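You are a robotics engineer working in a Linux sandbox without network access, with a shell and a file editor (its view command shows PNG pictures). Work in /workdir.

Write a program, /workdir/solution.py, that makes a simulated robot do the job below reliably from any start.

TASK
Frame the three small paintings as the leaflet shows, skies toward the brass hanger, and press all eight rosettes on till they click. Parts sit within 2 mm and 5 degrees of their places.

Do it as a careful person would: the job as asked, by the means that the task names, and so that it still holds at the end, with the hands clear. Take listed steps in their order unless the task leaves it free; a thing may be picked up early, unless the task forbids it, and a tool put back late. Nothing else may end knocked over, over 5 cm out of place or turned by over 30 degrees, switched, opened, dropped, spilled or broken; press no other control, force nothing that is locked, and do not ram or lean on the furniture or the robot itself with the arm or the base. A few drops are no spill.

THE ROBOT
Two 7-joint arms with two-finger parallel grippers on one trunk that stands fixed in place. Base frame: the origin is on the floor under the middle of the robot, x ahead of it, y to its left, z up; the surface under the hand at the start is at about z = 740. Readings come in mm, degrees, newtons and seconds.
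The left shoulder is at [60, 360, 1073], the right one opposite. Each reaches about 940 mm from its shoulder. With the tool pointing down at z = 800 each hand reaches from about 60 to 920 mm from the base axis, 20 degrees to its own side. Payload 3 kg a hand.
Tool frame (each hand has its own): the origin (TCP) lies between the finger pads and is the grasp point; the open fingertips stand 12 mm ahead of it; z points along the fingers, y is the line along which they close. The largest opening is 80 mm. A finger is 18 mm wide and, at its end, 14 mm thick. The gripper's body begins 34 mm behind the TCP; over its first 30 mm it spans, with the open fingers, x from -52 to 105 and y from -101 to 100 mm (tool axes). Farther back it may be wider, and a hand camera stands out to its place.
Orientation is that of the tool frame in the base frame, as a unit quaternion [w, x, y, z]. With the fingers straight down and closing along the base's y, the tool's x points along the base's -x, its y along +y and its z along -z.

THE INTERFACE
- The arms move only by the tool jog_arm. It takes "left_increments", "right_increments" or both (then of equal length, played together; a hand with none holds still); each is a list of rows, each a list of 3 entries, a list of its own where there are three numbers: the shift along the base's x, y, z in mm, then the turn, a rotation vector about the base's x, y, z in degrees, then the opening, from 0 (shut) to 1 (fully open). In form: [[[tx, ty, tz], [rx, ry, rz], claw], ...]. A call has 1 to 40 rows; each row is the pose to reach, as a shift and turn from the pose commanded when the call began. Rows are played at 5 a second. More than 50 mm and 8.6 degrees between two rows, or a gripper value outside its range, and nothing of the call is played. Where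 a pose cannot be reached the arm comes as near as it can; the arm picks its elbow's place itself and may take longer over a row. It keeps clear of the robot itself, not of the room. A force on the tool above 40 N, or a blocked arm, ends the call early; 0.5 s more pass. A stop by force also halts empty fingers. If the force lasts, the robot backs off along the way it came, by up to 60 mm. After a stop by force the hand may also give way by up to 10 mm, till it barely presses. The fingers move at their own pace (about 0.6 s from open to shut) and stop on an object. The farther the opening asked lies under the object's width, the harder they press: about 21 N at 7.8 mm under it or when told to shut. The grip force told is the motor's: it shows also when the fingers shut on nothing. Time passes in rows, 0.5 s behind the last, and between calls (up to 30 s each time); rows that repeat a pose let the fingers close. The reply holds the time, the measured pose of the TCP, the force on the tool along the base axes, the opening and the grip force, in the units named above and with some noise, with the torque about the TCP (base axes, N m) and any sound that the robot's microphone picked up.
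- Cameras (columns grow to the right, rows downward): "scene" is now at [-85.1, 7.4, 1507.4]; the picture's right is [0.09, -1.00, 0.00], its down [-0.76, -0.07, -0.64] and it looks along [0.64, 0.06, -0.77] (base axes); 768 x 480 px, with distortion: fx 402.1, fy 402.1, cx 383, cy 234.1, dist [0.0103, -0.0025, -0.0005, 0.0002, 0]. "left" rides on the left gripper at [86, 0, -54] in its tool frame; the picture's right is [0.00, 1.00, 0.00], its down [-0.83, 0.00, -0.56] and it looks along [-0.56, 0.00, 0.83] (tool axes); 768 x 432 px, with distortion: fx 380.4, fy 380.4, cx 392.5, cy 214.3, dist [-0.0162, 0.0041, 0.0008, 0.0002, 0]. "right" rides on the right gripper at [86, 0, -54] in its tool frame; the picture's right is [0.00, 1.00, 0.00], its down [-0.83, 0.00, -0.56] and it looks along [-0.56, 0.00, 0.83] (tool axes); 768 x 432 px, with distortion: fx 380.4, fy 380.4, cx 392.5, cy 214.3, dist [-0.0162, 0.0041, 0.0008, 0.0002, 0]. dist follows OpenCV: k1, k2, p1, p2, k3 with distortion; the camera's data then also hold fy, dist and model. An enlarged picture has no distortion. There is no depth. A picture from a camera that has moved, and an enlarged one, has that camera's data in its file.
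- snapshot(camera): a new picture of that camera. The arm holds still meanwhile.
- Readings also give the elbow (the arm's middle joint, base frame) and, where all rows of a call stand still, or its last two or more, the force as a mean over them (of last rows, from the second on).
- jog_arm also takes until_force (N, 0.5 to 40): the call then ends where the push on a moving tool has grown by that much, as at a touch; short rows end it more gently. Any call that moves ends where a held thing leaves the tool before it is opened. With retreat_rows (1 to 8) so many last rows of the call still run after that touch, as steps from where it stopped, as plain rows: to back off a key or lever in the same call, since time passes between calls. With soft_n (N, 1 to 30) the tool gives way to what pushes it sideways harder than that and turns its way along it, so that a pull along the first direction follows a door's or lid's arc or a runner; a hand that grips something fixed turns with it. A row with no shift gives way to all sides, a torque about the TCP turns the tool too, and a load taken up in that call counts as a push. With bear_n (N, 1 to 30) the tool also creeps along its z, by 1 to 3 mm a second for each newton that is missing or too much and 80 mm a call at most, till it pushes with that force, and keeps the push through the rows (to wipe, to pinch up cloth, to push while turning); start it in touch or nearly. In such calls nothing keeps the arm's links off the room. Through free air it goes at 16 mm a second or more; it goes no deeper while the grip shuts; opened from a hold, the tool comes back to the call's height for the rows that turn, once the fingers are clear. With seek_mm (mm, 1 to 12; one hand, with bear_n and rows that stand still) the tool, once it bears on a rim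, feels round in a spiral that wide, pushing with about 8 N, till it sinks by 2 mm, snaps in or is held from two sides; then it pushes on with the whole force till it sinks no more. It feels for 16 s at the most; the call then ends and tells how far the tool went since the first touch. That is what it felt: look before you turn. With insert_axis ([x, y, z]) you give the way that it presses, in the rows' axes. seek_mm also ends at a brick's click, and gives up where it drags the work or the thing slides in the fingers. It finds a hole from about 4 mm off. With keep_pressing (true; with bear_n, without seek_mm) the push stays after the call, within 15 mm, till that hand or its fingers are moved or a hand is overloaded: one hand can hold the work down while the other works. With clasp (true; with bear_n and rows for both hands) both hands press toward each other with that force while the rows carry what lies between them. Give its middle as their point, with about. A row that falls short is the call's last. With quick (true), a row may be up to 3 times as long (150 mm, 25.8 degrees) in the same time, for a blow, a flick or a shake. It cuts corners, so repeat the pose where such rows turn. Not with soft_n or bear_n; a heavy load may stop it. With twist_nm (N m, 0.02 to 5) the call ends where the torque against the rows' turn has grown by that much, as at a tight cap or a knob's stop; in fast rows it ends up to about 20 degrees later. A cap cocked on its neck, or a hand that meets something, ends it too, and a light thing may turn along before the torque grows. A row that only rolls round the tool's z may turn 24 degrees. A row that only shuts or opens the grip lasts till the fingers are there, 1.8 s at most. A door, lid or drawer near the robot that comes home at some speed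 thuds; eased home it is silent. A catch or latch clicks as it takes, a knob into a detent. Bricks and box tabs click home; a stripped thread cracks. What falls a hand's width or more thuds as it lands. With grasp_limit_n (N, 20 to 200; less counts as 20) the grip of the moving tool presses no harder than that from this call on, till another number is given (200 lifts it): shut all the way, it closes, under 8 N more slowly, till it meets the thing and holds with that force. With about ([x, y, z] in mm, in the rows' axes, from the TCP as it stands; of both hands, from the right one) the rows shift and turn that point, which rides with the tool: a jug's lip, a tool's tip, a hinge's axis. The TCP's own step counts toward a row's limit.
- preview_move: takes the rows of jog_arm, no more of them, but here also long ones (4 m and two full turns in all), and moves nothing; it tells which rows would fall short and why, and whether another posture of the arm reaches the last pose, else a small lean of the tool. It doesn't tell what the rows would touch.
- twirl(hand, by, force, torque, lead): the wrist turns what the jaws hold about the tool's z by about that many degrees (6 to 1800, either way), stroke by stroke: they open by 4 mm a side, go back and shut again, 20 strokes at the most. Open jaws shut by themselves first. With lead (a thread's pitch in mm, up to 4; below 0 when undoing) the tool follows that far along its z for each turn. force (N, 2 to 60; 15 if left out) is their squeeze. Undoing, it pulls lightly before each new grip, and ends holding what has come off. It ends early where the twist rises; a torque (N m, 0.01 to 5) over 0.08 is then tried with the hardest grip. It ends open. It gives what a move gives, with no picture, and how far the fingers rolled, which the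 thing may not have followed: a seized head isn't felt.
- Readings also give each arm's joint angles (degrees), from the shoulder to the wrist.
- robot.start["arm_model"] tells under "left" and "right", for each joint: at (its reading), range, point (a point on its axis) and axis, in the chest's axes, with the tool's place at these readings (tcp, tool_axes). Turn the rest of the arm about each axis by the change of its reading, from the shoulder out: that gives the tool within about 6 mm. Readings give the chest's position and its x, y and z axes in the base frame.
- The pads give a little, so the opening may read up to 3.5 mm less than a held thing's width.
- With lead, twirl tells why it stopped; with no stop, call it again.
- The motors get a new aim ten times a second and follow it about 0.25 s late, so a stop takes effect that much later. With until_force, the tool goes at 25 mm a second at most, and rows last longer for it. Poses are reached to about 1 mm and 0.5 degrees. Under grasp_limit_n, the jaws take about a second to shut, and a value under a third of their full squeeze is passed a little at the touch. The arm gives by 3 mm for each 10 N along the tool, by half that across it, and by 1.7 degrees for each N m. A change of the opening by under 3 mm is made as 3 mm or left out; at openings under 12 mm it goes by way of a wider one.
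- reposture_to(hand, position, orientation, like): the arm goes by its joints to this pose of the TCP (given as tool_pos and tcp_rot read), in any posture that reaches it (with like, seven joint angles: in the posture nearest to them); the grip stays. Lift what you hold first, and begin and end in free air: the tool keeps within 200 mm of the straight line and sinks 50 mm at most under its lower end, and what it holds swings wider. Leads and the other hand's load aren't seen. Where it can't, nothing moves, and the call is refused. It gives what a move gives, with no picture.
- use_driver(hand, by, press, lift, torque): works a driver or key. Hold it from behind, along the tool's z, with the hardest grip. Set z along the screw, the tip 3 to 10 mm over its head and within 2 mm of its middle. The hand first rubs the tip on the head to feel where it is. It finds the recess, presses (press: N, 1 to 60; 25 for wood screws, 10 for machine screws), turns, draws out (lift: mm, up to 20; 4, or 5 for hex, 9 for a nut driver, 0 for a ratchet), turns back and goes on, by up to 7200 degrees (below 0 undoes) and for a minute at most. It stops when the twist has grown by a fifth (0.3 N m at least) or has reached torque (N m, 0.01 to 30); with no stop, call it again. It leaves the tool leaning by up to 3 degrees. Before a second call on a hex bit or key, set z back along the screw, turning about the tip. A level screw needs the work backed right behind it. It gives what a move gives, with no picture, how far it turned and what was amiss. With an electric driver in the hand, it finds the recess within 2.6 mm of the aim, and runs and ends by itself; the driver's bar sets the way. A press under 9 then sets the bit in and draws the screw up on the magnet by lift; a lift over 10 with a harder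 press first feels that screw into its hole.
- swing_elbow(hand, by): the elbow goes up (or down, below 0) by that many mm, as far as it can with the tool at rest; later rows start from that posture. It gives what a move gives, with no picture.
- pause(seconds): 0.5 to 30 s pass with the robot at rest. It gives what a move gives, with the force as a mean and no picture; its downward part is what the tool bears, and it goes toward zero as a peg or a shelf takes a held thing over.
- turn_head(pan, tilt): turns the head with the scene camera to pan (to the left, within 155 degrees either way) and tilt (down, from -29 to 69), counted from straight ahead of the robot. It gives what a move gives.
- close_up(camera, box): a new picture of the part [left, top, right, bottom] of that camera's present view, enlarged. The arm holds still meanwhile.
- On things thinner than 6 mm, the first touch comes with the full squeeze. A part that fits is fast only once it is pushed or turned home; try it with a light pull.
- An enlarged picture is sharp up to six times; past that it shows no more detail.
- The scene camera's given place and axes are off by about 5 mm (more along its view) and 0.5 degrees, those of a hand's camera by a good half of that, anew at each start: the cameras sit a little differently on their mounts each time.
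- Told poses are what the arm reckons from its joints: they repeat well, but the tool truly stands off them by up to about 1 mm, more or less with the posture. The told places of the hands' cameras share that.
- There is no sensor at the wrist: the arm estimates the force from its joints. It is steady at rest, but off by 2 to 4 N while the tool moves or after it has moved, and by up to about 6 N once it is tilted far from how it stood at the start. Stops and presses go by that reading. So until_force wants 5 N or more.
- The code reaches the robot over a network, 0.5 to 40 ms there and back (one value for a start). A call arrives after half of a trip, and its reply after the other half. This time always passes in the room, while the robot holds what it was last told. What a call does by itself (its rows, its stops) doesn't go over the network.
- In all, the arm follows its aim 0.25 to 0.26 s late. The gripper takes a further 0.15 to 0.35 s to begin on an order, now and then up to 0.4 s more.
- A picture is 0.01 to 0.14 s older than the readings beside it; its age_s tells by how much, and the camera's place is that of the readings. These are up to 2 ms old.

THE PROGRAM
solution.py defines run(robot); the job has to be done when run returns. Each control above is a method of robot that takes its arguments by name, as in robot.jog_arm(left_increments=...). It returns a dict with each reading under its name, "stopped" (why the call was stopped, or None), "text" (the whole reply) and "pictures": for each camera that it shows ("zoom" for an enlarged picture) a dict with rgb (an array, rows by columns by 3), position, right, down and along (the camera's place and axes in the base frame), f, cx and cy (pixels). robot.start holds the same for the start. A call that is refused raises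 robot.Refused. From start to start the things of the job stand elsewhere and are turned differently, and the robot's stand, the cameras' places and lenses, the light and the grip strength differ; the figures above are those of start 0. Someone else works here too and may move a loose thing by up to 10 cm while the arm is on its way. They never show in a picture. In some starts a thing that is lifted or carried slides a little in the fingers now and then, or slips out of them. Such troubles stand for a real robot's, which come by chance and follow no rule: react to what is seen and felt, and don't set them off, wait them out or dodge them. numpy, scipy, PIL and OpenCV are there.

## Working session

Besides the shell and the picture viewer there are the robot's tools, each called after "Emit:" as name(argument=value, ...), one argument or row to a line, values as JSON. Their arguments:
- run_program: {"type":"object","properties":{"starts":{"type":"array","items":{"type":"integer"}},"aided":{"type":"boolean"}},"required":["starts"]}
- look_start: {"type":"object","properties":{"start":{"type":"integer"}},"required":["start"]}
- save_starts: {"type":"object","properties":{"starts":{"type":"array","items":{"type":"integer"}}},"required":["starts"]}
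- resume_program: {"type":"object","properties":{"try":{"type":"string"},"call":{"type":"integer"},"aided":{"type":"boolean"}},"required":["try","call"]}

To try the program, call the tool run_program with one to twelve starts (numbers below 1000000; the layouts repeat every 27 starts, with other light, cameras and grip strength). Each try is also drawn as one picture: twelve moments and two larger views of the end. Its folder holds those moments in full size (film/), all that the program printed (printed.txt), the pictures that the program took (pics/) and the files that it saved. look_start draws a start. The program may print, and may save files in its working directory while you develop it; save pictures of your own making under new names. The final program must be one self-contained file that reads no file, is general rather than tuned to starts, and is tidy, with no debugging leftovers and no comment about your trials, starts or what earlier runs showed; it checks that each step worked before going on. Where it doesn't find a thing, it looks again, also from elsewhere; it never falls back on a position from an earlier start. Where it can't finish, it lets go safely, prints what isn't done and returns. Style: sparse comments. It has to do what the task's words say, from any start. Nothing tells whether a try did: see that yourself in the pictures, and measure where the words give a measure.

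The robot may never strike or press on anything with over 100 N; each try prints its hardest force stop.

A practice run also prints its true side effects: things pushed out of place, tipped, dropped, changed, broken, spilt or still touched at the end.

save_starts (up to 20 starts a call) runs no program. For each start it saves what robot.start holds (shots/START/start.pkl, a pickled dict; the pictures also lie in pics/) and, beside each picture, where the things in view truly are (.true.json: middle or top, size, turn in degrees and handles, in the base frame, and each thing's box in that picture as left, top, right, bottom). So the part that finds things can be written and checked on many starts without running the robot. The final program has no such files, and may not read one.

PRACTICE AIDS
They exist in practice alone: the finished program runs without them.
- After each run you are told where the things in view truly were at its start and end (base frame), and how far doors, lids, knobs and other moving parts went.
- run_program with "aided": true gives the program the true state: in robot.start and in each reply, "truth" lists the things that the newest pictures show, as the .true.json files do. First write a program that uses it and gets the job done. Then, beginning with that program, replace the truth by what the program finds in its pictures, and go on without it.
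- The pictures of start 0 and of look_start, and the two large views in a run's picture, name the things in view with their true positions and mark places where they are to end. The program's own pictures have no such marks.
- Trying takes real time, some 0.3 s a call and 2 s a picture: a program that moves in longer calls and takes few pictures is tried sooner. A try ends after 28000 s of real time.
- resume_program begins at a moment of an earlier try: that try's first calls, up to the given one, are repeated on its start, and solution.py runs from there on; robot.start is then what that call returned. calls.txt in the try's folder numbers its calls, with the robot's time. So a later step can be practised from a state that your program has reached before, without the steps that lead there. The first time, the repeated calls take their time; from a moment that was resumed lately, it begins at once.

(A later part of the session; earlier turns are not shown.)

```bash
cd /workdir && cat src/c_plan.py
```

```text
# ---------------------------------------------------------------- planning

Grasp = namedtuple("Grasp", "cost hand pose opening grip")
Plan = namedtuple("Plan", "cost act part grasp slot goal", defaults=[None] * 5)
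Hold = namedtuple("Hold", "size tips spots period")
NO_PLAN = Plan(np.inf)

PITCHES = (0, 10, -10, 18, -18, 25, -25, 33, -33, 40, -40, 47, -47)
# Ways to lower the open fingers: spare opening, sideways shift, room around them, cost.
ENTRIES = ((16, 0, 4, 0), (11, 0, 2.5, 0.3), (7, 0, 1.5, 0.8), (9, 2.5, 1, 1.2), (9, -2.5, 1, 1.2),
           (4, 0, 0.5, 2), (8, 2.8, 0, 3), (8, -2.8, 0, 3))
RELEASE = 4.0


class Terrain:
    """The height of whatever stands on the table, in half millimetre cells."""

    LOW = np.array([180, -720])

    def __init__(self, things):
        solids = [apply(pose, corners(solid)) for shape, pose in things for solid in shape.solids]
        solids.sort(key=lambda spots: spots[:, 2].max())
        self.outlines = [cv2.convexHull(self.cells(spots)) for spots in solids]
        self.tops = np.array([TABLE, *(spots[:, 2].max() for spots in solids)])
        self.leaflets = [inv(pose) for shape, pose in things if shape is LEAFLET_BULK]
        self.maps = {}

    def cells(self, spots):
        return np.int32(2 * (spots[:, :2] - self.LOW) + 0.5).clip(0, (1999, 3199))

    def highest(self, room):
        """For each cell, which of the tops is the highest there, with every thing widened by some room."""
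        if room not in self.maps:
            self.maps[room] = cells = np.zeros((3200, 2000), np.min_scalar_type(len(self.tops)))
            for index, outline in enumerate(self.outlines, 1):
                cv2.fillConvexPoly(cells, outline, index)
                cv2.polylines(cells, [outline], True, index, max(1, int(4 * room)))
        return self.maps[room]

    def gaps(self, pose, points, room=0):
        spots = apply(pose, points)
        x, y = self.cells(spots).T
        heights = self.tops[self.highest(room)[y, x]]
        for leaflet in self.leaflets:
            x, y, z = apply(leaflet, spots).T
            hollow = (np.abs(np.abs(y) - room - 205) < 9) & (x - 0.589 * z > 12 + 1.2 * room)
            heights[hollow] = TABLE + 4
        return spots[:, 2] - heights

    def clearance(self, pose, points, room=0):
        return self.gaps(pose, points, room).min()

    def bears(self, part):
        """Whether a part could lie here: not sunk into anything, and not in mid-air."""
        core = skin(part.shape.bulk * (0.7, 0.7, 0.5), 3, 1)
        rim = np.vstack([part.shape.hull, part.shape.edges[:, :3]])
        return np.median(self.gaps(part.pose, core)) > 0 and self.clearance(part.pose, rim, 3) < 6


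def skin(solid, step, face):
    """Points on one z face of a box (0 low, 1 high), and up its two x faces."""
    xs, ys, zs = (np.linspace(a, b, 1 + int(np.ceil((b - a) / step))) for a, b in solid.T)
    return np.array([*itertools.product(xs, ys, [solid[face, 2]]),
                     *itertools.product(xs[[0, -1]], ys, zs[::2])])


@lru_cache(maxsize=None)
def finger_points(opening):
    return np.vstack([skin(solid, 3.5, 1) for solid in make_fingers(opening - 1.2).solids])


@lru_cache(maxsize=None)
def gripper_points(opening):
    body = [box(26, 103, (-110, -33)), box((-53, -26), 19, (-80, -42)), box((70, 107), 17, (-82, -35)),
            box(42, (-96, 0), (-150, -109))]
    wrist = [ring(0, 0, z, 50)[:, :3] for z in range(-300, -100, 24)]
    return np.vstack([finger_points(opening), *(skin(solid, 7, 1) for solid in body), *wrist])


def shoulder(hand):
    return np.array([60, 360 * SIDE[hand], 1073])


def inward(hand, pose):
    """The level direction from a pose toward the hand's shoulder."""
    way = (shoulder(hand) - pose[:3, 3]) * (1, 1, 0)
    return way / norm(way)


def wrist_twist(hand, pose):
    """How far the last joint stands from the middle of its range, and the yaw of that middle."""
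    x, y, _ = pose[:3, 3] - shoulder(hand)
    middle = np.degrees(np.arctan2(y, x)) - 45 * SIDE[hand]
    return wrap(yaw_of(pose) - middle), middle


def strain(hand, pose):
    """How awkward a tool pose is for an arm; infinite when out of reach."""
    axis = pose[:3, 2]
    back = shoulder(hand) - (pose[:3, 3] - 207 * axis)
    aside = back - (back @ axis) * axis
    reach = norm(back - 88 * aside / norm(aside))
    twist = abs(wrist_twist(hand, pose)[0])
    across = -SIDE[hand] * pose[1, 3]
    if not 150 < reach < 714.4 or twist > 150 or across > 330:
        return np.inf
    forearm = np.arcsin(back[2] / norm(back)) + np.arccos((reach ** 2 + 47600) / (786 * reach)) + 0.21
    bend = np.degrees(np.arctan2(-axis[2], -axis @ inward(hand, pose)) % (2 * np.pi) - forearm)
    return (max(0, reach - 674.4) / 12 + max(0, twist - 80) / 40 + max(0, across - 60) / 200
            + (max(0, -5 - bend) / 8) ** 2)


def vantage(hand, point, height, turn):
    """A tool pose from which the hand's camera sees a point, drawn back until the arm reaches it."""
    above = raised(flat(*point), height) @ DOWN
    pose = above @ flat(yaw=-wrist_twist(hand, above)[1] - turn * SIDE[hand]) @ flat(0.6 * (height - 75))
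    return min((frame(back * inward(hand, above)) @ pose for back in range(0, 300, 15)),
               key=lambda pose: max(strain(hand, pose), 2.5))


def grips(kind):
    """Tool poses in a part's frame, each with its cost."""
    for spot, pitch, tip in itertools.product(kind.spots, PITCHES, kind.tips):
        height = tip + 12 * np.cos(np.radians(pitch)) + 9 * abs(np.sin(np.radians(pitch)))
        cost = (spot / 45) ** 2 + abs(spot) / 60 + (pitch / 16) ** 2 + abs(pitch) / 12 + 0.5 * kind.tips.index(tip)
        for flip in (0, 180) if kind.period == 360 else (0,):
            yield cost, flat(spot, 0, height, flip) @ frame(turn=(0, pitch, 0)) @ DOWN


def twins(thing):
    """The poses in which a part looks the same."""
    return [thing.pose @ flat(yaw=yaw) for yaw in range(0, 360, 18 if thing.shape is ROSETTE else thing.shape.period)]


def grasps(part, terrain, hands, dislike):
    """For each hand and grip, the best way to take a part and nothing else, the cheapest first."""
    found, width = [], part.shape.size[1]
    for hand, (cost, grip) in itertools.product(hands, grips(part.shape)):
        ways = []
        for pose in twins(part):
            effort = strain(hand, pose @ grip)
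            if effort == np.inf or terrain.clearance(pose @ grip, finger_points(width - 1), 0.5) < 0.8:
                continue
            for spare, shift, room, extra in ENTRIES:
                tool = pose @ grip @ flat(y=shift)
                if terrain.clearance(tool, gripper_points(width + spare), room) > 0.8:
                    ways.append(Grasp(cost + effort + extra + dislike(hand, tool), hand, tool, width + spare, grip))
                    break
        found += sorted(ways, key=lambda way: way.cost)[:1]
    return sorted(found, key=lambda way: way.cost)


def best_goal(hand, grip, slot, terrain):
    """The cost and pose of the best way to set a held part down at a slot."""
    points = gripper_points(slot.shape.size[1] + RELEASE)
    ways = [(strain(hand, pose @ grip), pose) for pose in twins(slot)]
    for cost, pose in sorted(ways, key=lambda way: way[0]):
        if cost < np.inf and terrain.clearance(pose @ grip, points) > 0.4:
            return cost, pose
    return np.inf, None


def best_plan(act, part, ways, slots, terrain):
    """The cheapest pair of a grasp and a slot; slots come with a cost of their own."""
    best = NO_PLAN
    for grasp in ways:
        for extra, slot in slots:
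            if grasp.cost + extra < best.cost:
                cost, goal = best_goal(grasp.hand, grasp.grip, slot, terrain)
                if grasp.cost + extra + cost < best.cost:
                    best = Plan(grasp.cost + extra + cost, act, part, grasp, slot, goal)
    return best


def cheapest(plans):
    return min(plans, key=lambda plan: plan.cost, default=NO_PLAN)


def tipped_grasps(part, spots, terrain, hands, dislike):
    """Ways to take a tipped part from above: a rail across, a rosette best along the axis it tipped about."""
    kind, ways = part.shape, []
    x, y, z = part.pose[:3, 2 if kind is ROSETTE else 0]
    for skew in (0, 25, -25, 50, -50, 90) if kind is ROSETTE else (0,):
        highest = 9 if is_tipped(part) else kind.size[2] / 4
        if kind is ROSETTE and skew < 90:       # the fingertips must pass its widest place
            highest = max(-6.7 * z, 3 * z)
        tips = [tip for tip in (-9.5, -7, -4, -1, 2, 4, 6) if tip < highest]
        pose = flat(*middle(part), np.degrees(np.arctan2(y, x)) + skew)
        if kind is not ROSETTE:
            pose = pose @ frame(turn=(0, -np.degrees(np.arcsin(part.pose[2, 0])), 0))
        across = apply(inv(pose) @ part.pose, kind.hull)[:, 1]
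        hold = Hold((0, max(20, np.ceil(np.ptp(across))), 0), tips, spots, 360)
        pose = pose @ flat(y=(across.min() + across.max()) / 2)
        ways += [way._replace(cost=way.cost + abs(skew) / 4, grip=inv(part.pose) @ pose @ way.grip)
                 for way in grasps(Thing(hold, pose), terrain, hands, dislike)]
    return sorted(ways, key=lambda way: way.cost)


def plan_turn(part, ways, spots, terrain):
    """Set a tipped part on a free spot, turned as far toward upright as the gripper can just over the table."""
    kind, plans = part.shape, []
    for grasp in ways[:16]:
        lying = inv(flat(*middle(part), yaw_of(grasp.pose))) @ part.pose
        pitch, roll = np.degrees(np.arctan2(lying[:2, 2], lying[2, 2]))
        turn = (0, -np.clip(pitch, -57, 57), 0) if kind is ROSETTE else (np.clip(roll, -15, 15), 0, 0)
        points = np.vstack([gripper_points(32), apply(inv(grasp.grip), kind.hull)])
        for cost, pose in ((cost, pose) for cost, spot in spots[:10] for pose in twins(spot)):
            goal = pose @ frame(turn=turn) @ lying
            goal = raised(goal, 2 - terrain.clearance(goal @ grasp.grip, points, 4))
            cost += grasp.cost + strain(grasp.hand, goal @ grasp.grip) + (lowest(Thing(kind, goal)) - TABLE) / 5
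            plans.append(Plan(cost, "set_aside", part, grasp, None, goal))
    return cheapest(plans)


def plan_roll(part, terrain, hands, dislike):
    """Push a rail that lies on its side back onto its foot, with the shut fingers."""
    kind, pose = part.shape, flat(*middle(part)[:2], TABLE, heading(part))
    side = -np.sign(pose[:3, 1] @ part.pose[:3, 2])
    stroke = frame(pose[:3, :3] @ (0, 38 * side, 7))
    landing = skin(box(kind.size[0] / 2, (-8 * side, 30 * side), 0), 4, 0)
    if middle(part)[2] > TABLE + 15 or terrain.clearance(pose, landing) < -1:
        return NO_PLAN
    plans = []
    for hand, (cost, grip) in itertools.product(hands, grips(Hold(None, (19.5,), kind.spots[:3], 360))):
        tool = pose @ flat(y=-27 * side) @ grip
        if min(terrain.clearance(end, gripper_points(0), 10) for end in (tool, stroke @ tool)) > 0.8:
            cost += max(strain(hand, end) for end in (tool, stroke @ tool)) + dislike(hand, tool)
            plans.append(Plan(cost, "roll", part, Grasp(cost, hand, tool, 0, None), None, stroke))
    return cheapest(plans)


def swing(pose, kind, grip):
    """Tool poses that lay a rail down from standing on end; it turns in the fingers that hold its other end."""
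    end = flat(kind.size[0] / 2)
    start = frame(turn=(0, -72, 0)) @ end @ flat(yaw=180 * (grip[0, 3] < 0)) @ grip
    joint = apply(start, (0, 0, 7))
    lean = np.degrees(np.arctan2(start[0, 2], -start[2, 2]))
    fall = np.degrees(np.arctan2(joint[2], joint[0]) - np.arcsin(11 / norm(joint)))
    return [pose @ inv(end) @ frame(apply(frame(turn=(0, share * fall, 0)), joint), (0, share * lean, 0))
            @ frame(-joint) @ start for share in np.linspace(0, 1, 13)]


def plan_flip(part, ways, spots, terrain):
    """Turn a rail that lies on its back end over end."""
    plans = []
    ways = [grasp for grasp in ways if swing(SAME, part.shape, grasp.grip)[0][2, 2] < -0.3]
    for grasp, (cost, spot) in itertools.product(ways[:8], spots):
        for pose in twins(spot):
            tools = swing(pose, part.shape, grasp.grip)[::3]
            effort = max(strain(grasp.hand, tool) for tool in tools)
            if effort < np.inf and all(terrain.clearance(tool, gripper_points(32), 8) > 2 for tool in tools):
                plans.append(Plan(grasp.cost + cost + effort, "flip", part, grasp, None, pose))
    return cheapest(plans)


def touches(part, hands, dislike):
    """Ways to set the shut fingertips, or one of the open ones, on top of a part; the cheapest first."""
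    kind, ways = part.shape, []
    poises = [(0, lean, lean / 8, box(9, 14, (11, 12))) for lean in range(0, 56, 7)]
    poises += [(80, lean, lean / 8 + abs(x) / 3 + abs(y) / 2 - 16, box((x, x), (y, y), (12, 12)))
               for lean in (0, 4) for x in (0, 5, -5) for y in (37, -37, 43, -43)]
    for hand, bearing, (opening, lean, cost, tip) in itertools.product(hands, range(-45, 46, 15), poises):
        back = apply(flat(yaw=bearing), inward(hand, part.pose))
        tilt = frame(turn=lean * np.cross((0, 0, 1), back)) @ flat(yaw=wrist_twist(hand, part.pose)[1])
        for spin, spot in itertools.product(range(-140, 141, 14), {0, *kind.spots[-2:]}):
            tool = tilt @ flat(yaw=spin) @ DOWN
            ends = apply(tool, corners(tip))
            touch = apply(part.pose, (spot, 0, kind.size[2] / 2)) + (0, 0, middle(part)[2] - lowest(part))
            touch -= (3 * back + (0, 0, 2)) * (kind is ROSETTE)      # behind the knob
            tool[:3, 3] = touch - np.average(ends, 0, np.exp(-ends[:, 2]))
            effort = cost + abs(bearing) / 40 + strain(hand, tool)
            if effort < np.inf:
                ways.append(Grasp(effort + dislike(hand, tool), hand, tool, opening, None))
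    return sorted(ways, key=lambda way: way.cost)


def plan_drag(part, terrain, hands, dislike):
    """Slide a part that cannot be gripped, toward the robot if there is room."""
    sole = skin(part.shape.bulk * (0.9, 0.9, 1), 5, 0)
    sunk = min(0, terrain.clearance(part.pose, sole)) - 1
    pulls = sorted(itertools.product((90, 60, 35, 15), range(-175, 176, 25)), key=lambda p: abs(p[1]) - p[0])
    for room, way in itertools.product((10, 5, 2), touches(part, hands, dislike)):
        fingers = gripper_points(way.opening)
        if terrain.clearance(way.pose, fingers, room) > 3:
            for length, bearing in pulls:
                shift = apply(flat(yaw=bearing), length * inward(way.hand, way.pose))
                steps = [frame(share * shift) for share in np.linspace(1, 0.2, 9)]
                if strain(way.hand, steps[0] @ way.pose) < np.inf and on_table(steps[0] @ part.pose) and all(
                        terrain.clearance(step @ part.pose, sole, room / 2) > sunk
                        and terrain.clearance(step @ way.pose, fingers, room) > 3 for step in steps):
                    return Plan(12 + way.cost, "drag", part, way, None, steps[:1])
    return NO_PLAN


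def plan_nudge(part, seat, hands, dislike):
    """Slide a painting that has fallen nearly into its pocket the rest of the way, and jiggle it."""
    if np.abs(rim_miss(seat, part)).max() > 8:
        return NO_PLAN
    tool = flat(*middle(part), wrap(yaw_of(seat), 180)) @ flat(z=12 + part.shape.size[2] / 2) @ DOWN
    jiggles = ((0, 0, 0), (1, 1, 1), (-1, 1, -1), (-1, -1, 1), (1, -1, -1), (0, 0, 0))
    slides = [seat @ flat(4 * x, 4 * y, 0, 3 * yaw) @ inv(level(part.pose, seat[2, 3])) for x, y, yaw in jiggles]
    ways = [Grasp(strain(hand, tool) + 2 * dislike(hand, tool), hand, tool, 0, None) for hand in hands]
    return cheapest(Plan(way.cost - 4, "nudge", part, way, None, slides) for way in ways)


def in_the_way(seat, part):
    margin = 16 if part.shape is ROSETTE else 6
    return (seat.shape in RAILS or not lies_flat(part)) and overlap(seat, part, margin)


def on_table(pose):
    return 340 < pose[0, 3] < 950 and -470 < pose[1, 3] < 560


def between(hand, a, b, step, turn_step=6.0):
    """Poses along the straight line from a to b, turning the way that the wrist allows."""
    yaws = [sum(wrist_twist(hand, pose)) for pose in (a, b)]
    rests = [flat(yaw=-yaw) @ pose for yaw, pose in zip(yaws, (a, b))]
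    lean = turn_of(rests[1] @ inv(rests[0]))
    shift = b[:3, 3] - a[:3, 3]
    count = int(np.ceil(max(norm(shift) / step, (abs(yaws[1] - yaws[0]) + norm(lean)) / turn_step, 0.5)))
    poses = []
    for t in np.arange(1, count + 1) / count:
        poses.append(flat(yaw=yaws[0] + t * (yaws[1] - yaws[0])) @ frame(turn=t * lean) @ rests[0])
        poses[-1][:3, 3] = a[:3, 3] + t * shift
    return poses


def route(hand, a, b, points, terrain):
    """Poses from above a to above b that keep the points clear of the terrain."""
    def lift(pose):
        way = min(gap(pose, end)[0] for end in (a, b))
        return max(0, 9 - terrain.clearance(pose, points, 2.5 if way < 50 else 10))

    routes = []
    pulls = [(0, 0), (-130, 0), (-100, 90 * SIDE[hand])]
    for pull_a, pull_b in itertools.product(pulls, repeat=2):
        stops = [a, flat(*pull_a) @ a, flat(*pull_b) @ b, b]
        poses = [a] + [pose for pair in zip(stops, stops[1:]) if gap(*pair) > (0.1, 0.1)
                       for pose in between(hand, *pair, 22)]
        lifts = maximum_filter1d([lift(pose) for pose in poses], 5)
        poses = [raised(pose, lift) for pose, lift in zip(poses, lifts)]
        unreachable = any(strain(hand, pose) == np.inf for pose in poses[1:-1])
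        routes.append((lifts.max() + 0.25 * (norm(pull_a) + norm(pull_b)) + 200 * unreachable, poses))
        if routes[0][0] < 65:
            break
    return min(routes, key=lambda entry: entry[0])[1]
```

```bash
cd /workdir && sed -n 1,380p src/d_job.py
```

```text
# ---------------------------------------------------------------- the robot

class Setback(Exception):
    """A step did not work."""


class Arm:
    def __init__(self, robot, hand):
        self.robot, self.hand = robot, hand
        self.error = SAME
        self.held = self.rest_joints = self.view = None
        self.clicked = False
        self.read(robot.start)
        self.opening = min(80, self.width)

    def read(self, reply):
        w, x, y, z = reply[self.hand + "_tcp_rot"]
        turn = Rotation.from_quat([x, y, z, w]).as_rotvec(degrees=True)
        self.pose = self.aim = frame(reply[self.hand + "_tool_pos"], turn)
        self.width = reply[self.hand + "_gripper_width"]
        self.joints = np.array(reply[self.hand + "_joint angles"])
        self.listen(reply)

    def listen(self, reply):
        self.clicked |= bool(re.search(r"heard:.*(snap|click)", reply["text"]))

    def is_empty(self):
        return self.width < 9

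    def play(self, poses, **options):
        """Go through the poses, one a row; tells whether a touch ended the move."""
        for first in range(0, len(poses), 26):
            batch = poses[first:first + 26]
            rows = [[(pose - self.aim)[:3, 3].tolist(), turn_of(pose @ inv(self.aim)).tolist(), self.opening / 80]
                    for pose in batch]
            reply = self.robot.jog_arm(**{self.hand + "_increments": rows}, **options)
            self.read(reply)
            if self.held and self.is_empty():
                raise Setback(f"the {self.held.shape.name} slipped out of the fingers")
            if reply["stopped"] and options:
                return True
            distance, angle = gap(self.pose, batch[-1])
            if reply["stopped"] or distance > 10 or angle > 2.5:
                raise Setback(f"the {self.hand} arm did not get there: {reply['stopped']}")
            if options:
                self.aim = batch[-1]
        return False

    def move(self, *goals, step=30, **options):
        poses = [self.pose]
        for goal in goals:
            poses += between(self.hand, poses[-1], goal, step)
        return self.play(poses[1:] + poses[-1:], **options)

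    def lift(self, by, **options):
        return self.move(raised(self.pose, by), **options)

    def press(self, *depths):
        """Press down harder and harder until there is a click."""
        for depth in depths:
            if not self.clicked:
                self.play([raised(self.pose, -depth * share) for share in (0.4, 0.6, 0.8, 0.9, 1, 1, 1, 0, 0)],
                          until_force=28)

    def sink(self, goal, top, bottom, sway):
        """Go down to a pose, swaying to all sides between two heights over it so as not to snag."""
        phases = np.arange(2 * (top - bottom)) * np.pi / 3
        sways = [flat(*sway * np.sin(a) * np.array([np.cos(0.3 * a), np.sin(0.3 * a)]), top - 0.5 * k) @ goal
                 for k, a in enumerate(phases)]
        return (self.move(raised(goal, top), step=3.5, until_force=9) or self.play(sways, until_force=14)
                or self.move(raised(goal, -1), step=2.5, until_force=9))

    def set_jaws(self, opening):
        self.opening = min(80, opening)
        try:
            self.play([self.pose] * 3)
        except Setback:     # a jolt of the jaws can trip the force stop
            self.play([self.pose] * 3)

    def let_go(self):
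        self.held = None
        self.set_jaws(self.width + RELEASE + 1)

    def leave(self, held, rub=False):
        """Let go, rise and shut the fingers. A light part may cling to a pad unless it is rubbed off."""
        self.let_go()
        if rub:
            self.lift(-2.5, until_force=8)
        self.lift(45)
        self.set_jaws(0)
        if not self.is_empty():
            self.held = held
            raise Setback(f"the {held.shape.name} clings to a finger")

    def travel(self, goal, terrain):
        """Go to a pose over the terrain; the way down is the caller's."""
        points = gripper_points(round(max(self.width, 0 if self.held else self.opening)))
        if self.held:
            points = np.vstack([points, apply(self.held.pose, skin(self.held.shape.bulk, 4, 0)),
                                apply(self.held.pose, self.held.shape.hull)])
        self.move(*route(self.hand, self.pose, goal, points, terrain))

    def rise(self):
        """Draw the empty hand up and away from the work."""
        if self.opening == 0 and not self.is_empty():
            self.let_go()
        if self.pose[2, 3] < 855:
            self.lift(860 - self.pose[2, 3])
        self.opening = 80

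    def park(self, terrain):
        goal = flat(350, 650 * SIDE[self.hand], 1000) @ DOWN
        if gap(self.pose, goal)[0] > 20:
            with suppress(Setback):
                self.rise()
                self.travel(goal, terrain)
        if self.rest_joints is None:
            self.rest_joints = self.joints
        elif np.abs(self.joints - self.rest_joints).max() > 12:
            self.read(self.robot.reposture_to(hand=self.hand, position=goal[:3, 3].tolist(),
                                              orientation=[0, 0, 1, 0], like=self.rest_joints.tolist()))

    def look(self):
        reply = self.robot.snapshot(camera=self.hand)
        self.listen(reply)
        self.view = View(reply["pictures"][self.hand], self.error)
        return self.view

    def look_from(self, pose, terrain):
        self.opening = 80
        self.travel(pose, terrain)
        return self.look()

    def look_closely(self, point, zoom):
        """An enlarged picture about a point, after look() at the same pose."""
        half = np.divide(self.view.size, 2 * zoom)
        centre = np.clip(self.view.project(point), half, self.view.size - half)
        reply = self.robot.close_up(camera=self.hand, box=[*(centre - half).tolist(), *(centre + half).tolist()])
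        self.listen(reply)
        return View(reply["pictures"]["zoom"], self.error)

    def fingers(self):
        return [Thing(make_fingers(self.width), self.pose)]

    def load(self):
        return Thing(self.held.shape, self.pose @ self.held.pose)

    def measure_load(self, view, others, play=0.7):
        """Find how the held part sits in the fingers; a larger slide needs better evidence."""
        kind, load, blockers = self.held.shape, self.load(), [*self.fingers(), *others]
        if kind is ROSETTE:
            view = self.look_closely(middle(load), 3)
        pivot = (apply(inv(load.pose), self.pose[:3, 3])[0], 0, kind.size[2] - 4)
        fits = []
        for handicap, spread in ((0, (0.2,) * 6), (0.1, (5, play, 2, play, 3, play)),
                                 (0.22, (14, 3, 5, 3, 10, 4)), (0.25, (30, 3, 8, 3, 20, 4))):
            if all(support < 0.9 - 1.5 * handicap for _, support in fits):
                spread = (*spread[:5], 19) if kind is ROSETTE else spread
                pose, support = locate_one(view, load, spread, blockers, pivot)
                fits.append((pose, support - handicap))
        if is_tipped(load):
            fits += [(pose, support - 0.15) for pose, support in locate_fallen(view, load, blockers)]
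        pose, support = max(fits, key=lambda fit: fit[1])
        if support < 0.25:
            raise Setback(f"the {kind.name} cannot be made out in the fingers")
        self.held = Thing(kind, inv(self.pose) @ pose)

    def centre_camera(self):
        """A held part lies midway between the fingers; what the camera shows beside that is its error."""
        pinch = (apply(inv(self.held.pose), (0, 0, 0))[0], 0, self.held.shape.size[2] - 4)
        shift = np.clip(-0.5 * apply(self.held.pose, pinch)[1], -0.7, 0.7)
        self.error = flat(shift) @ self.error
        self.held = self.held._replace(pose=flat(y=shift) @ self.held.pose)


# ---------------------------------------------------------------- the job

# Heights over the seat: where a part meets the frame, where it may snag, and where it counts as in.
FITS = {LONG_RAIL: (25.5, 8, 2.6), SHORT_RAIL: (18, 13, 2.6), ROSETTE: (7.5, 0, 3.8),
        **dict.fromkeys(PAINTINGS, (3, 0, 1.8))}
PATIENCE = 14


class Job:
    def __init__(self, robot):
        self.robot = robot
        self.troubles = Setback, robot.Refused, ValueError      # the last: a degenerate fit
        self.arms = {hand: Arm(robot, hand) for hand in SIDE}
        self.scene_error = SAME
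        self.board = self.leaflet = None
        self.slots, self.placed, self.loose = [], [], []
        self.clicks = 0
        self.refined = []       # parts as a hand's camera measured them
        self.examined = []      # parts that only a hand's camera made out
        self.suspect = None     # the last part whose place came into doubt
        self.wary = False
        self.before = None      # the table's colours when no part was missing
        self.tried = []         # grasps that came to nothing
        self.viewpoints = itertools.cycle([(45, -30), (-45, 20), (0, 70)])

    # -- what stands where

    def on_board(self, things):
        return [Thing(shape, self.board @ pose) for shape, pose in things]

    def assembly(self):
        return self.on_board([Thing(BOARD, SAME), *self.placed])

    def fixtures(self):
        things = [Thing(LEAFLET_BULK, self.leaflet)] if self.leaflet is not None else []
        if self.board is not None:
            things += [Thing(CLEATS, self.board), *self.assembly()]
        return things

    def terrain(self, without=None):
        return Terrain(self.fixtures() + [part for part in self.loose if part is not without])

    def open_slots(self):
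        return [slot for slot in self.slots if not any(slot is done for done in self.placed)]

    def missing(self):
        return Counter(slot.shape for slot in self.open_slots()) - Counter(part.shape for part in self.loose)

    def is_known(self, part, eye):
        """Whether a known part lies just where an eye would see this one."""
        return any(same_place(other, part._replace(pose=along_ray(eye, middle(part), middle(other)[2]) @ part.pose))
                   for other in self.loose + self.on_board(self.placed))

    def is_hidden(self, part, view):
        return share_shown(view, part, [LEAFLET_CARD._replace(pose=self.leaflet @ LEAFLET_CARD.pose)]) < 0.7

    def forget(self, part):
        for parts in (self.loose, self.refined, self.examined):
            parts[:] = [other for other in parts if not same_place(other, part)]

    # -- looking

    def park(self, but=None):
        for arm in self.arms.values():
            if arm is not but:
                arm.park(self.terrain())

    def scene_picture(self, points):
        wide = View(self.robot.start["pictures"]["scene"], self.scene_error)
        pixels = np.clip(wide.project(points), 0, np.subtract(wide.size, 1))
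        reply = self.robot.close_up(camera="scene", box=[*pixels.min(0).tolist(), *pixels.max(0).tolist()])
        return reply["pictures"]["zoom"]

    def table_view(self):
        self.park()
        return View(stitch([self.scene_picture(corners(box((255, 1035), span, (TABLE, TABLE + 18))))
                            for span in ((70, 770), (-640, 110))]), self.scene_error)

    def overviews(self):
        """The table as the hands' cameras see it from high up."""
        for arm, (x, y, turn) in itertools.product(self.arms.values(), ((680, 200, 45), (720, 100, -30))):
            self.park(but=arm)
            yield arm.look_from(vantage(arm.hand, (x, y * SIDE[arm.hand], TABLE), 330, turn), self.terrain())

    def survey(self):
        """Find all loose parts. While one is in doubt, whatever is new is left to a hand's camera."""
        top = TopView(self.table_view())
        top.blank(self.fixtures() + self.examined, 2)
        earlier, self.loose = self.loose, list(self.examined)
        self.loose += [next((known for known in self.refined if same_place(known, part)), part)
                       for part in find_parts(top, self.missing())
                       if not self.wary or any(same_place(old, part) for old in earlier)]
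        self.wary = False
        for kind in sorted(self.missing().elements(), key=lambda kind: -kind.size[0]):
            buried = [part for part in earlier if part.shape is kind and self.is_buried(part)]
            self.loose += buried[:1]
            if not buried:
                any(self.examine(*guess) for guess in self.guesses(kind, top))
        if not self.missing():
            self.before = top.seen
        self.park()

    def doubt(self, part):
        self.forget(part)
        self.suspect, self.wary = part, True

    def is_buried(self, part):
        """Whether a fallen part may hide one that was seen before."""
        return (not any(same_place(part, other) for other in self.loose)
                and any(overlap(part, other, 8) for other in self.loose if not lies_flat(other)))

    def guesses(self, kind, top):
        """Where a missing part may lie, the likeliest first, each with the eye that saw it there."""
        if self.before is not None:
            news = top.changes(self.before)
            news.blank(self.loose + self.on_board(slot for slot in self.placed if slot.shape is kind), 0)
            yield from ((Thing(kind, pose), top.view.eye) for pose, _ in news.hints(kind, 2))
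        if self.suspect and self.suspect.shape is kind:
            yield self.suspect, middle(self.suspect) + (0, 0, 1000)
        for top in itertools.chain([top], map(TopView, self.overviews())):
            top.blank(self.fixtures() + self.loose, 2)
            yield from ((Thing(kind, pose), top.view.eye) for pose, _ in top.hints(kind, 3))

    def examine(self, guess, eye):
        """Look from two sides for a part, however it lies; tells whether it is there."""
        def plausible(part):
            return (terrain.bears(part) and not self.is_known(part, arm.view.eye)
                    and (kind is not ROSETTE or is_brass(arm.view, middle(part))))

        kind, terrain = guess.shape, self.terrain()
        starts = [Thing(kind, along_ray(eye, middle(guess), TABLE + kind.size[2] / 2 + z) @ guess.pose)
                  for z in (2, 17, 32)]
        arm = self.arms["left" if middle(guess)[1] > 0 else "right"]
        self.park(but=arm)
        looks, parts = [], []
        for turn in next(self.viewpoints):
            view = arm.look_from(vantage(arm.hand, middle(starts[1]), 90, turn), terrain)
            blockers = arm.fingers() + self.loose + self.assembly()
            rough = candidates(view, blockers, starts, plausible) + parts
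            if kind is ROSETTE:
                view = arm.look_closely(middle((rough + starts[1:])[0]), 3)
            looks.append((view, blockers))
            parts = candidates(view, blockers, rough[:1], plausible) + (parts if kind is ROSETTE else rough)
        support, part = max((borne_out(part, looks) for part in parts), key=lambda fit: fit[0], default=(0, None))
        if support < (0.56 if kind is ROSETTE else 0.64):
            return False
        self.examined.append(sky_first(view, part))
        self.loose.append(self.examined[-1])
        return True

    # -- getting ready

    def find_board(self):
        for view in itertools.chain([self.table_view()], self.overviews()):
            fits = [locate_one(view, Thing(BOARD, pose), (14, 14, 15, 0.5, 0.5, 6))
                    for pose, _ in TopView(view).matches((130, 255), [PINE], range(-90, 90, 6), 4)]
            pose, support = max(fits, key=lambda fit: fit[1], default=(None, 0))
            if support > 0.5:
                self.board = level(pose)
                return
        raise Setback("the backing board was not found")

    def find_leaflet(self):
        """Note where the leaflet stands, and read the order of the paintings from it."""
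        self.park()
        behind = flat(*self.board[:3, 3], wrap(yaw_of(self.board), 180))
        picture = self.scene_picture(apply(behind, corners(box((120, 420), 310, (0, 270)))))
        for view in itertools.chain([View(picture, self.scene_error)], self.overviews()):
            fits = [locate_one(view, Thing(LEAFLET, behind @ flat(x, y)), (35, 45, 3, 0.5, 1, 9))
                    for x in (160, 215) for y in (-70, 0, 70)]
            pose, support = max(fits, key=lambda fit: fit[1])
            if support > 0.45:
                self.leaflet = level(pose)
                return read_leaflet(view, pose)
        raise Setback("the leaflet was not found")

    def calibrate_hand(self, arm):
        """Look at the board from three sides to learn how the hand's camera is mounted."""
        self.park(but=arm)
        sightings, terrain = [], self.terrain()
        for turn in (75, 0, -75):
            view = arm.look_from(vantage(arm.hand, self.board[:3, 3], 160, turn), terrain)
            seen, support = locate_one(view, Thing(BOARD, self.board), (25, 25, 14, 0.6, 0.6, 2), arm.fingers())
            if support > 0.6:
                sightings.append((view, seen))
        if len(sightings) < 2:
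            raise Setback(f"the {arm.hand} camera did not find the board")
        board, arm.error = calibrate(sightings, self.board, (30, 30, 3), (2.5, 2.5, 5, 0.3, 0.3, 0.3))
        return board

    def calibrate_head(self):
        view = self.table_view()
        seen, support = locate_one(view, Thing(BOARD, self.board), (25, 25, 15, 0.5, 0.5, 2))
        if support < 0.5:
            raise Setback("the head camera did not find the board")
        _, self.scene_error = calibrate([(view, seen)], self.board, (0.01,) * 3, (4, 4, 9, 0.5, 0.5, 0.5))
        self.board = self.board @ flat(yaw=hanger_turn(view, seen))

    def prepare(self):
        self.find_board()
        self.find_leaflet()
        self.board = level(np.mean([self.calibrate_hand(arm) for arm in self.arms.values()], axis=0))
        self.calibrate_head()
        self.slots = [Thing(kind, flat(0, y, 6)) for kind, y in zip(self.find_leaflet(), (75, 0, -75))]
        self.slots += [Thing(LONG_RAIL, flat(x, 0, 9, 90)) for x in (50, -50)]
```

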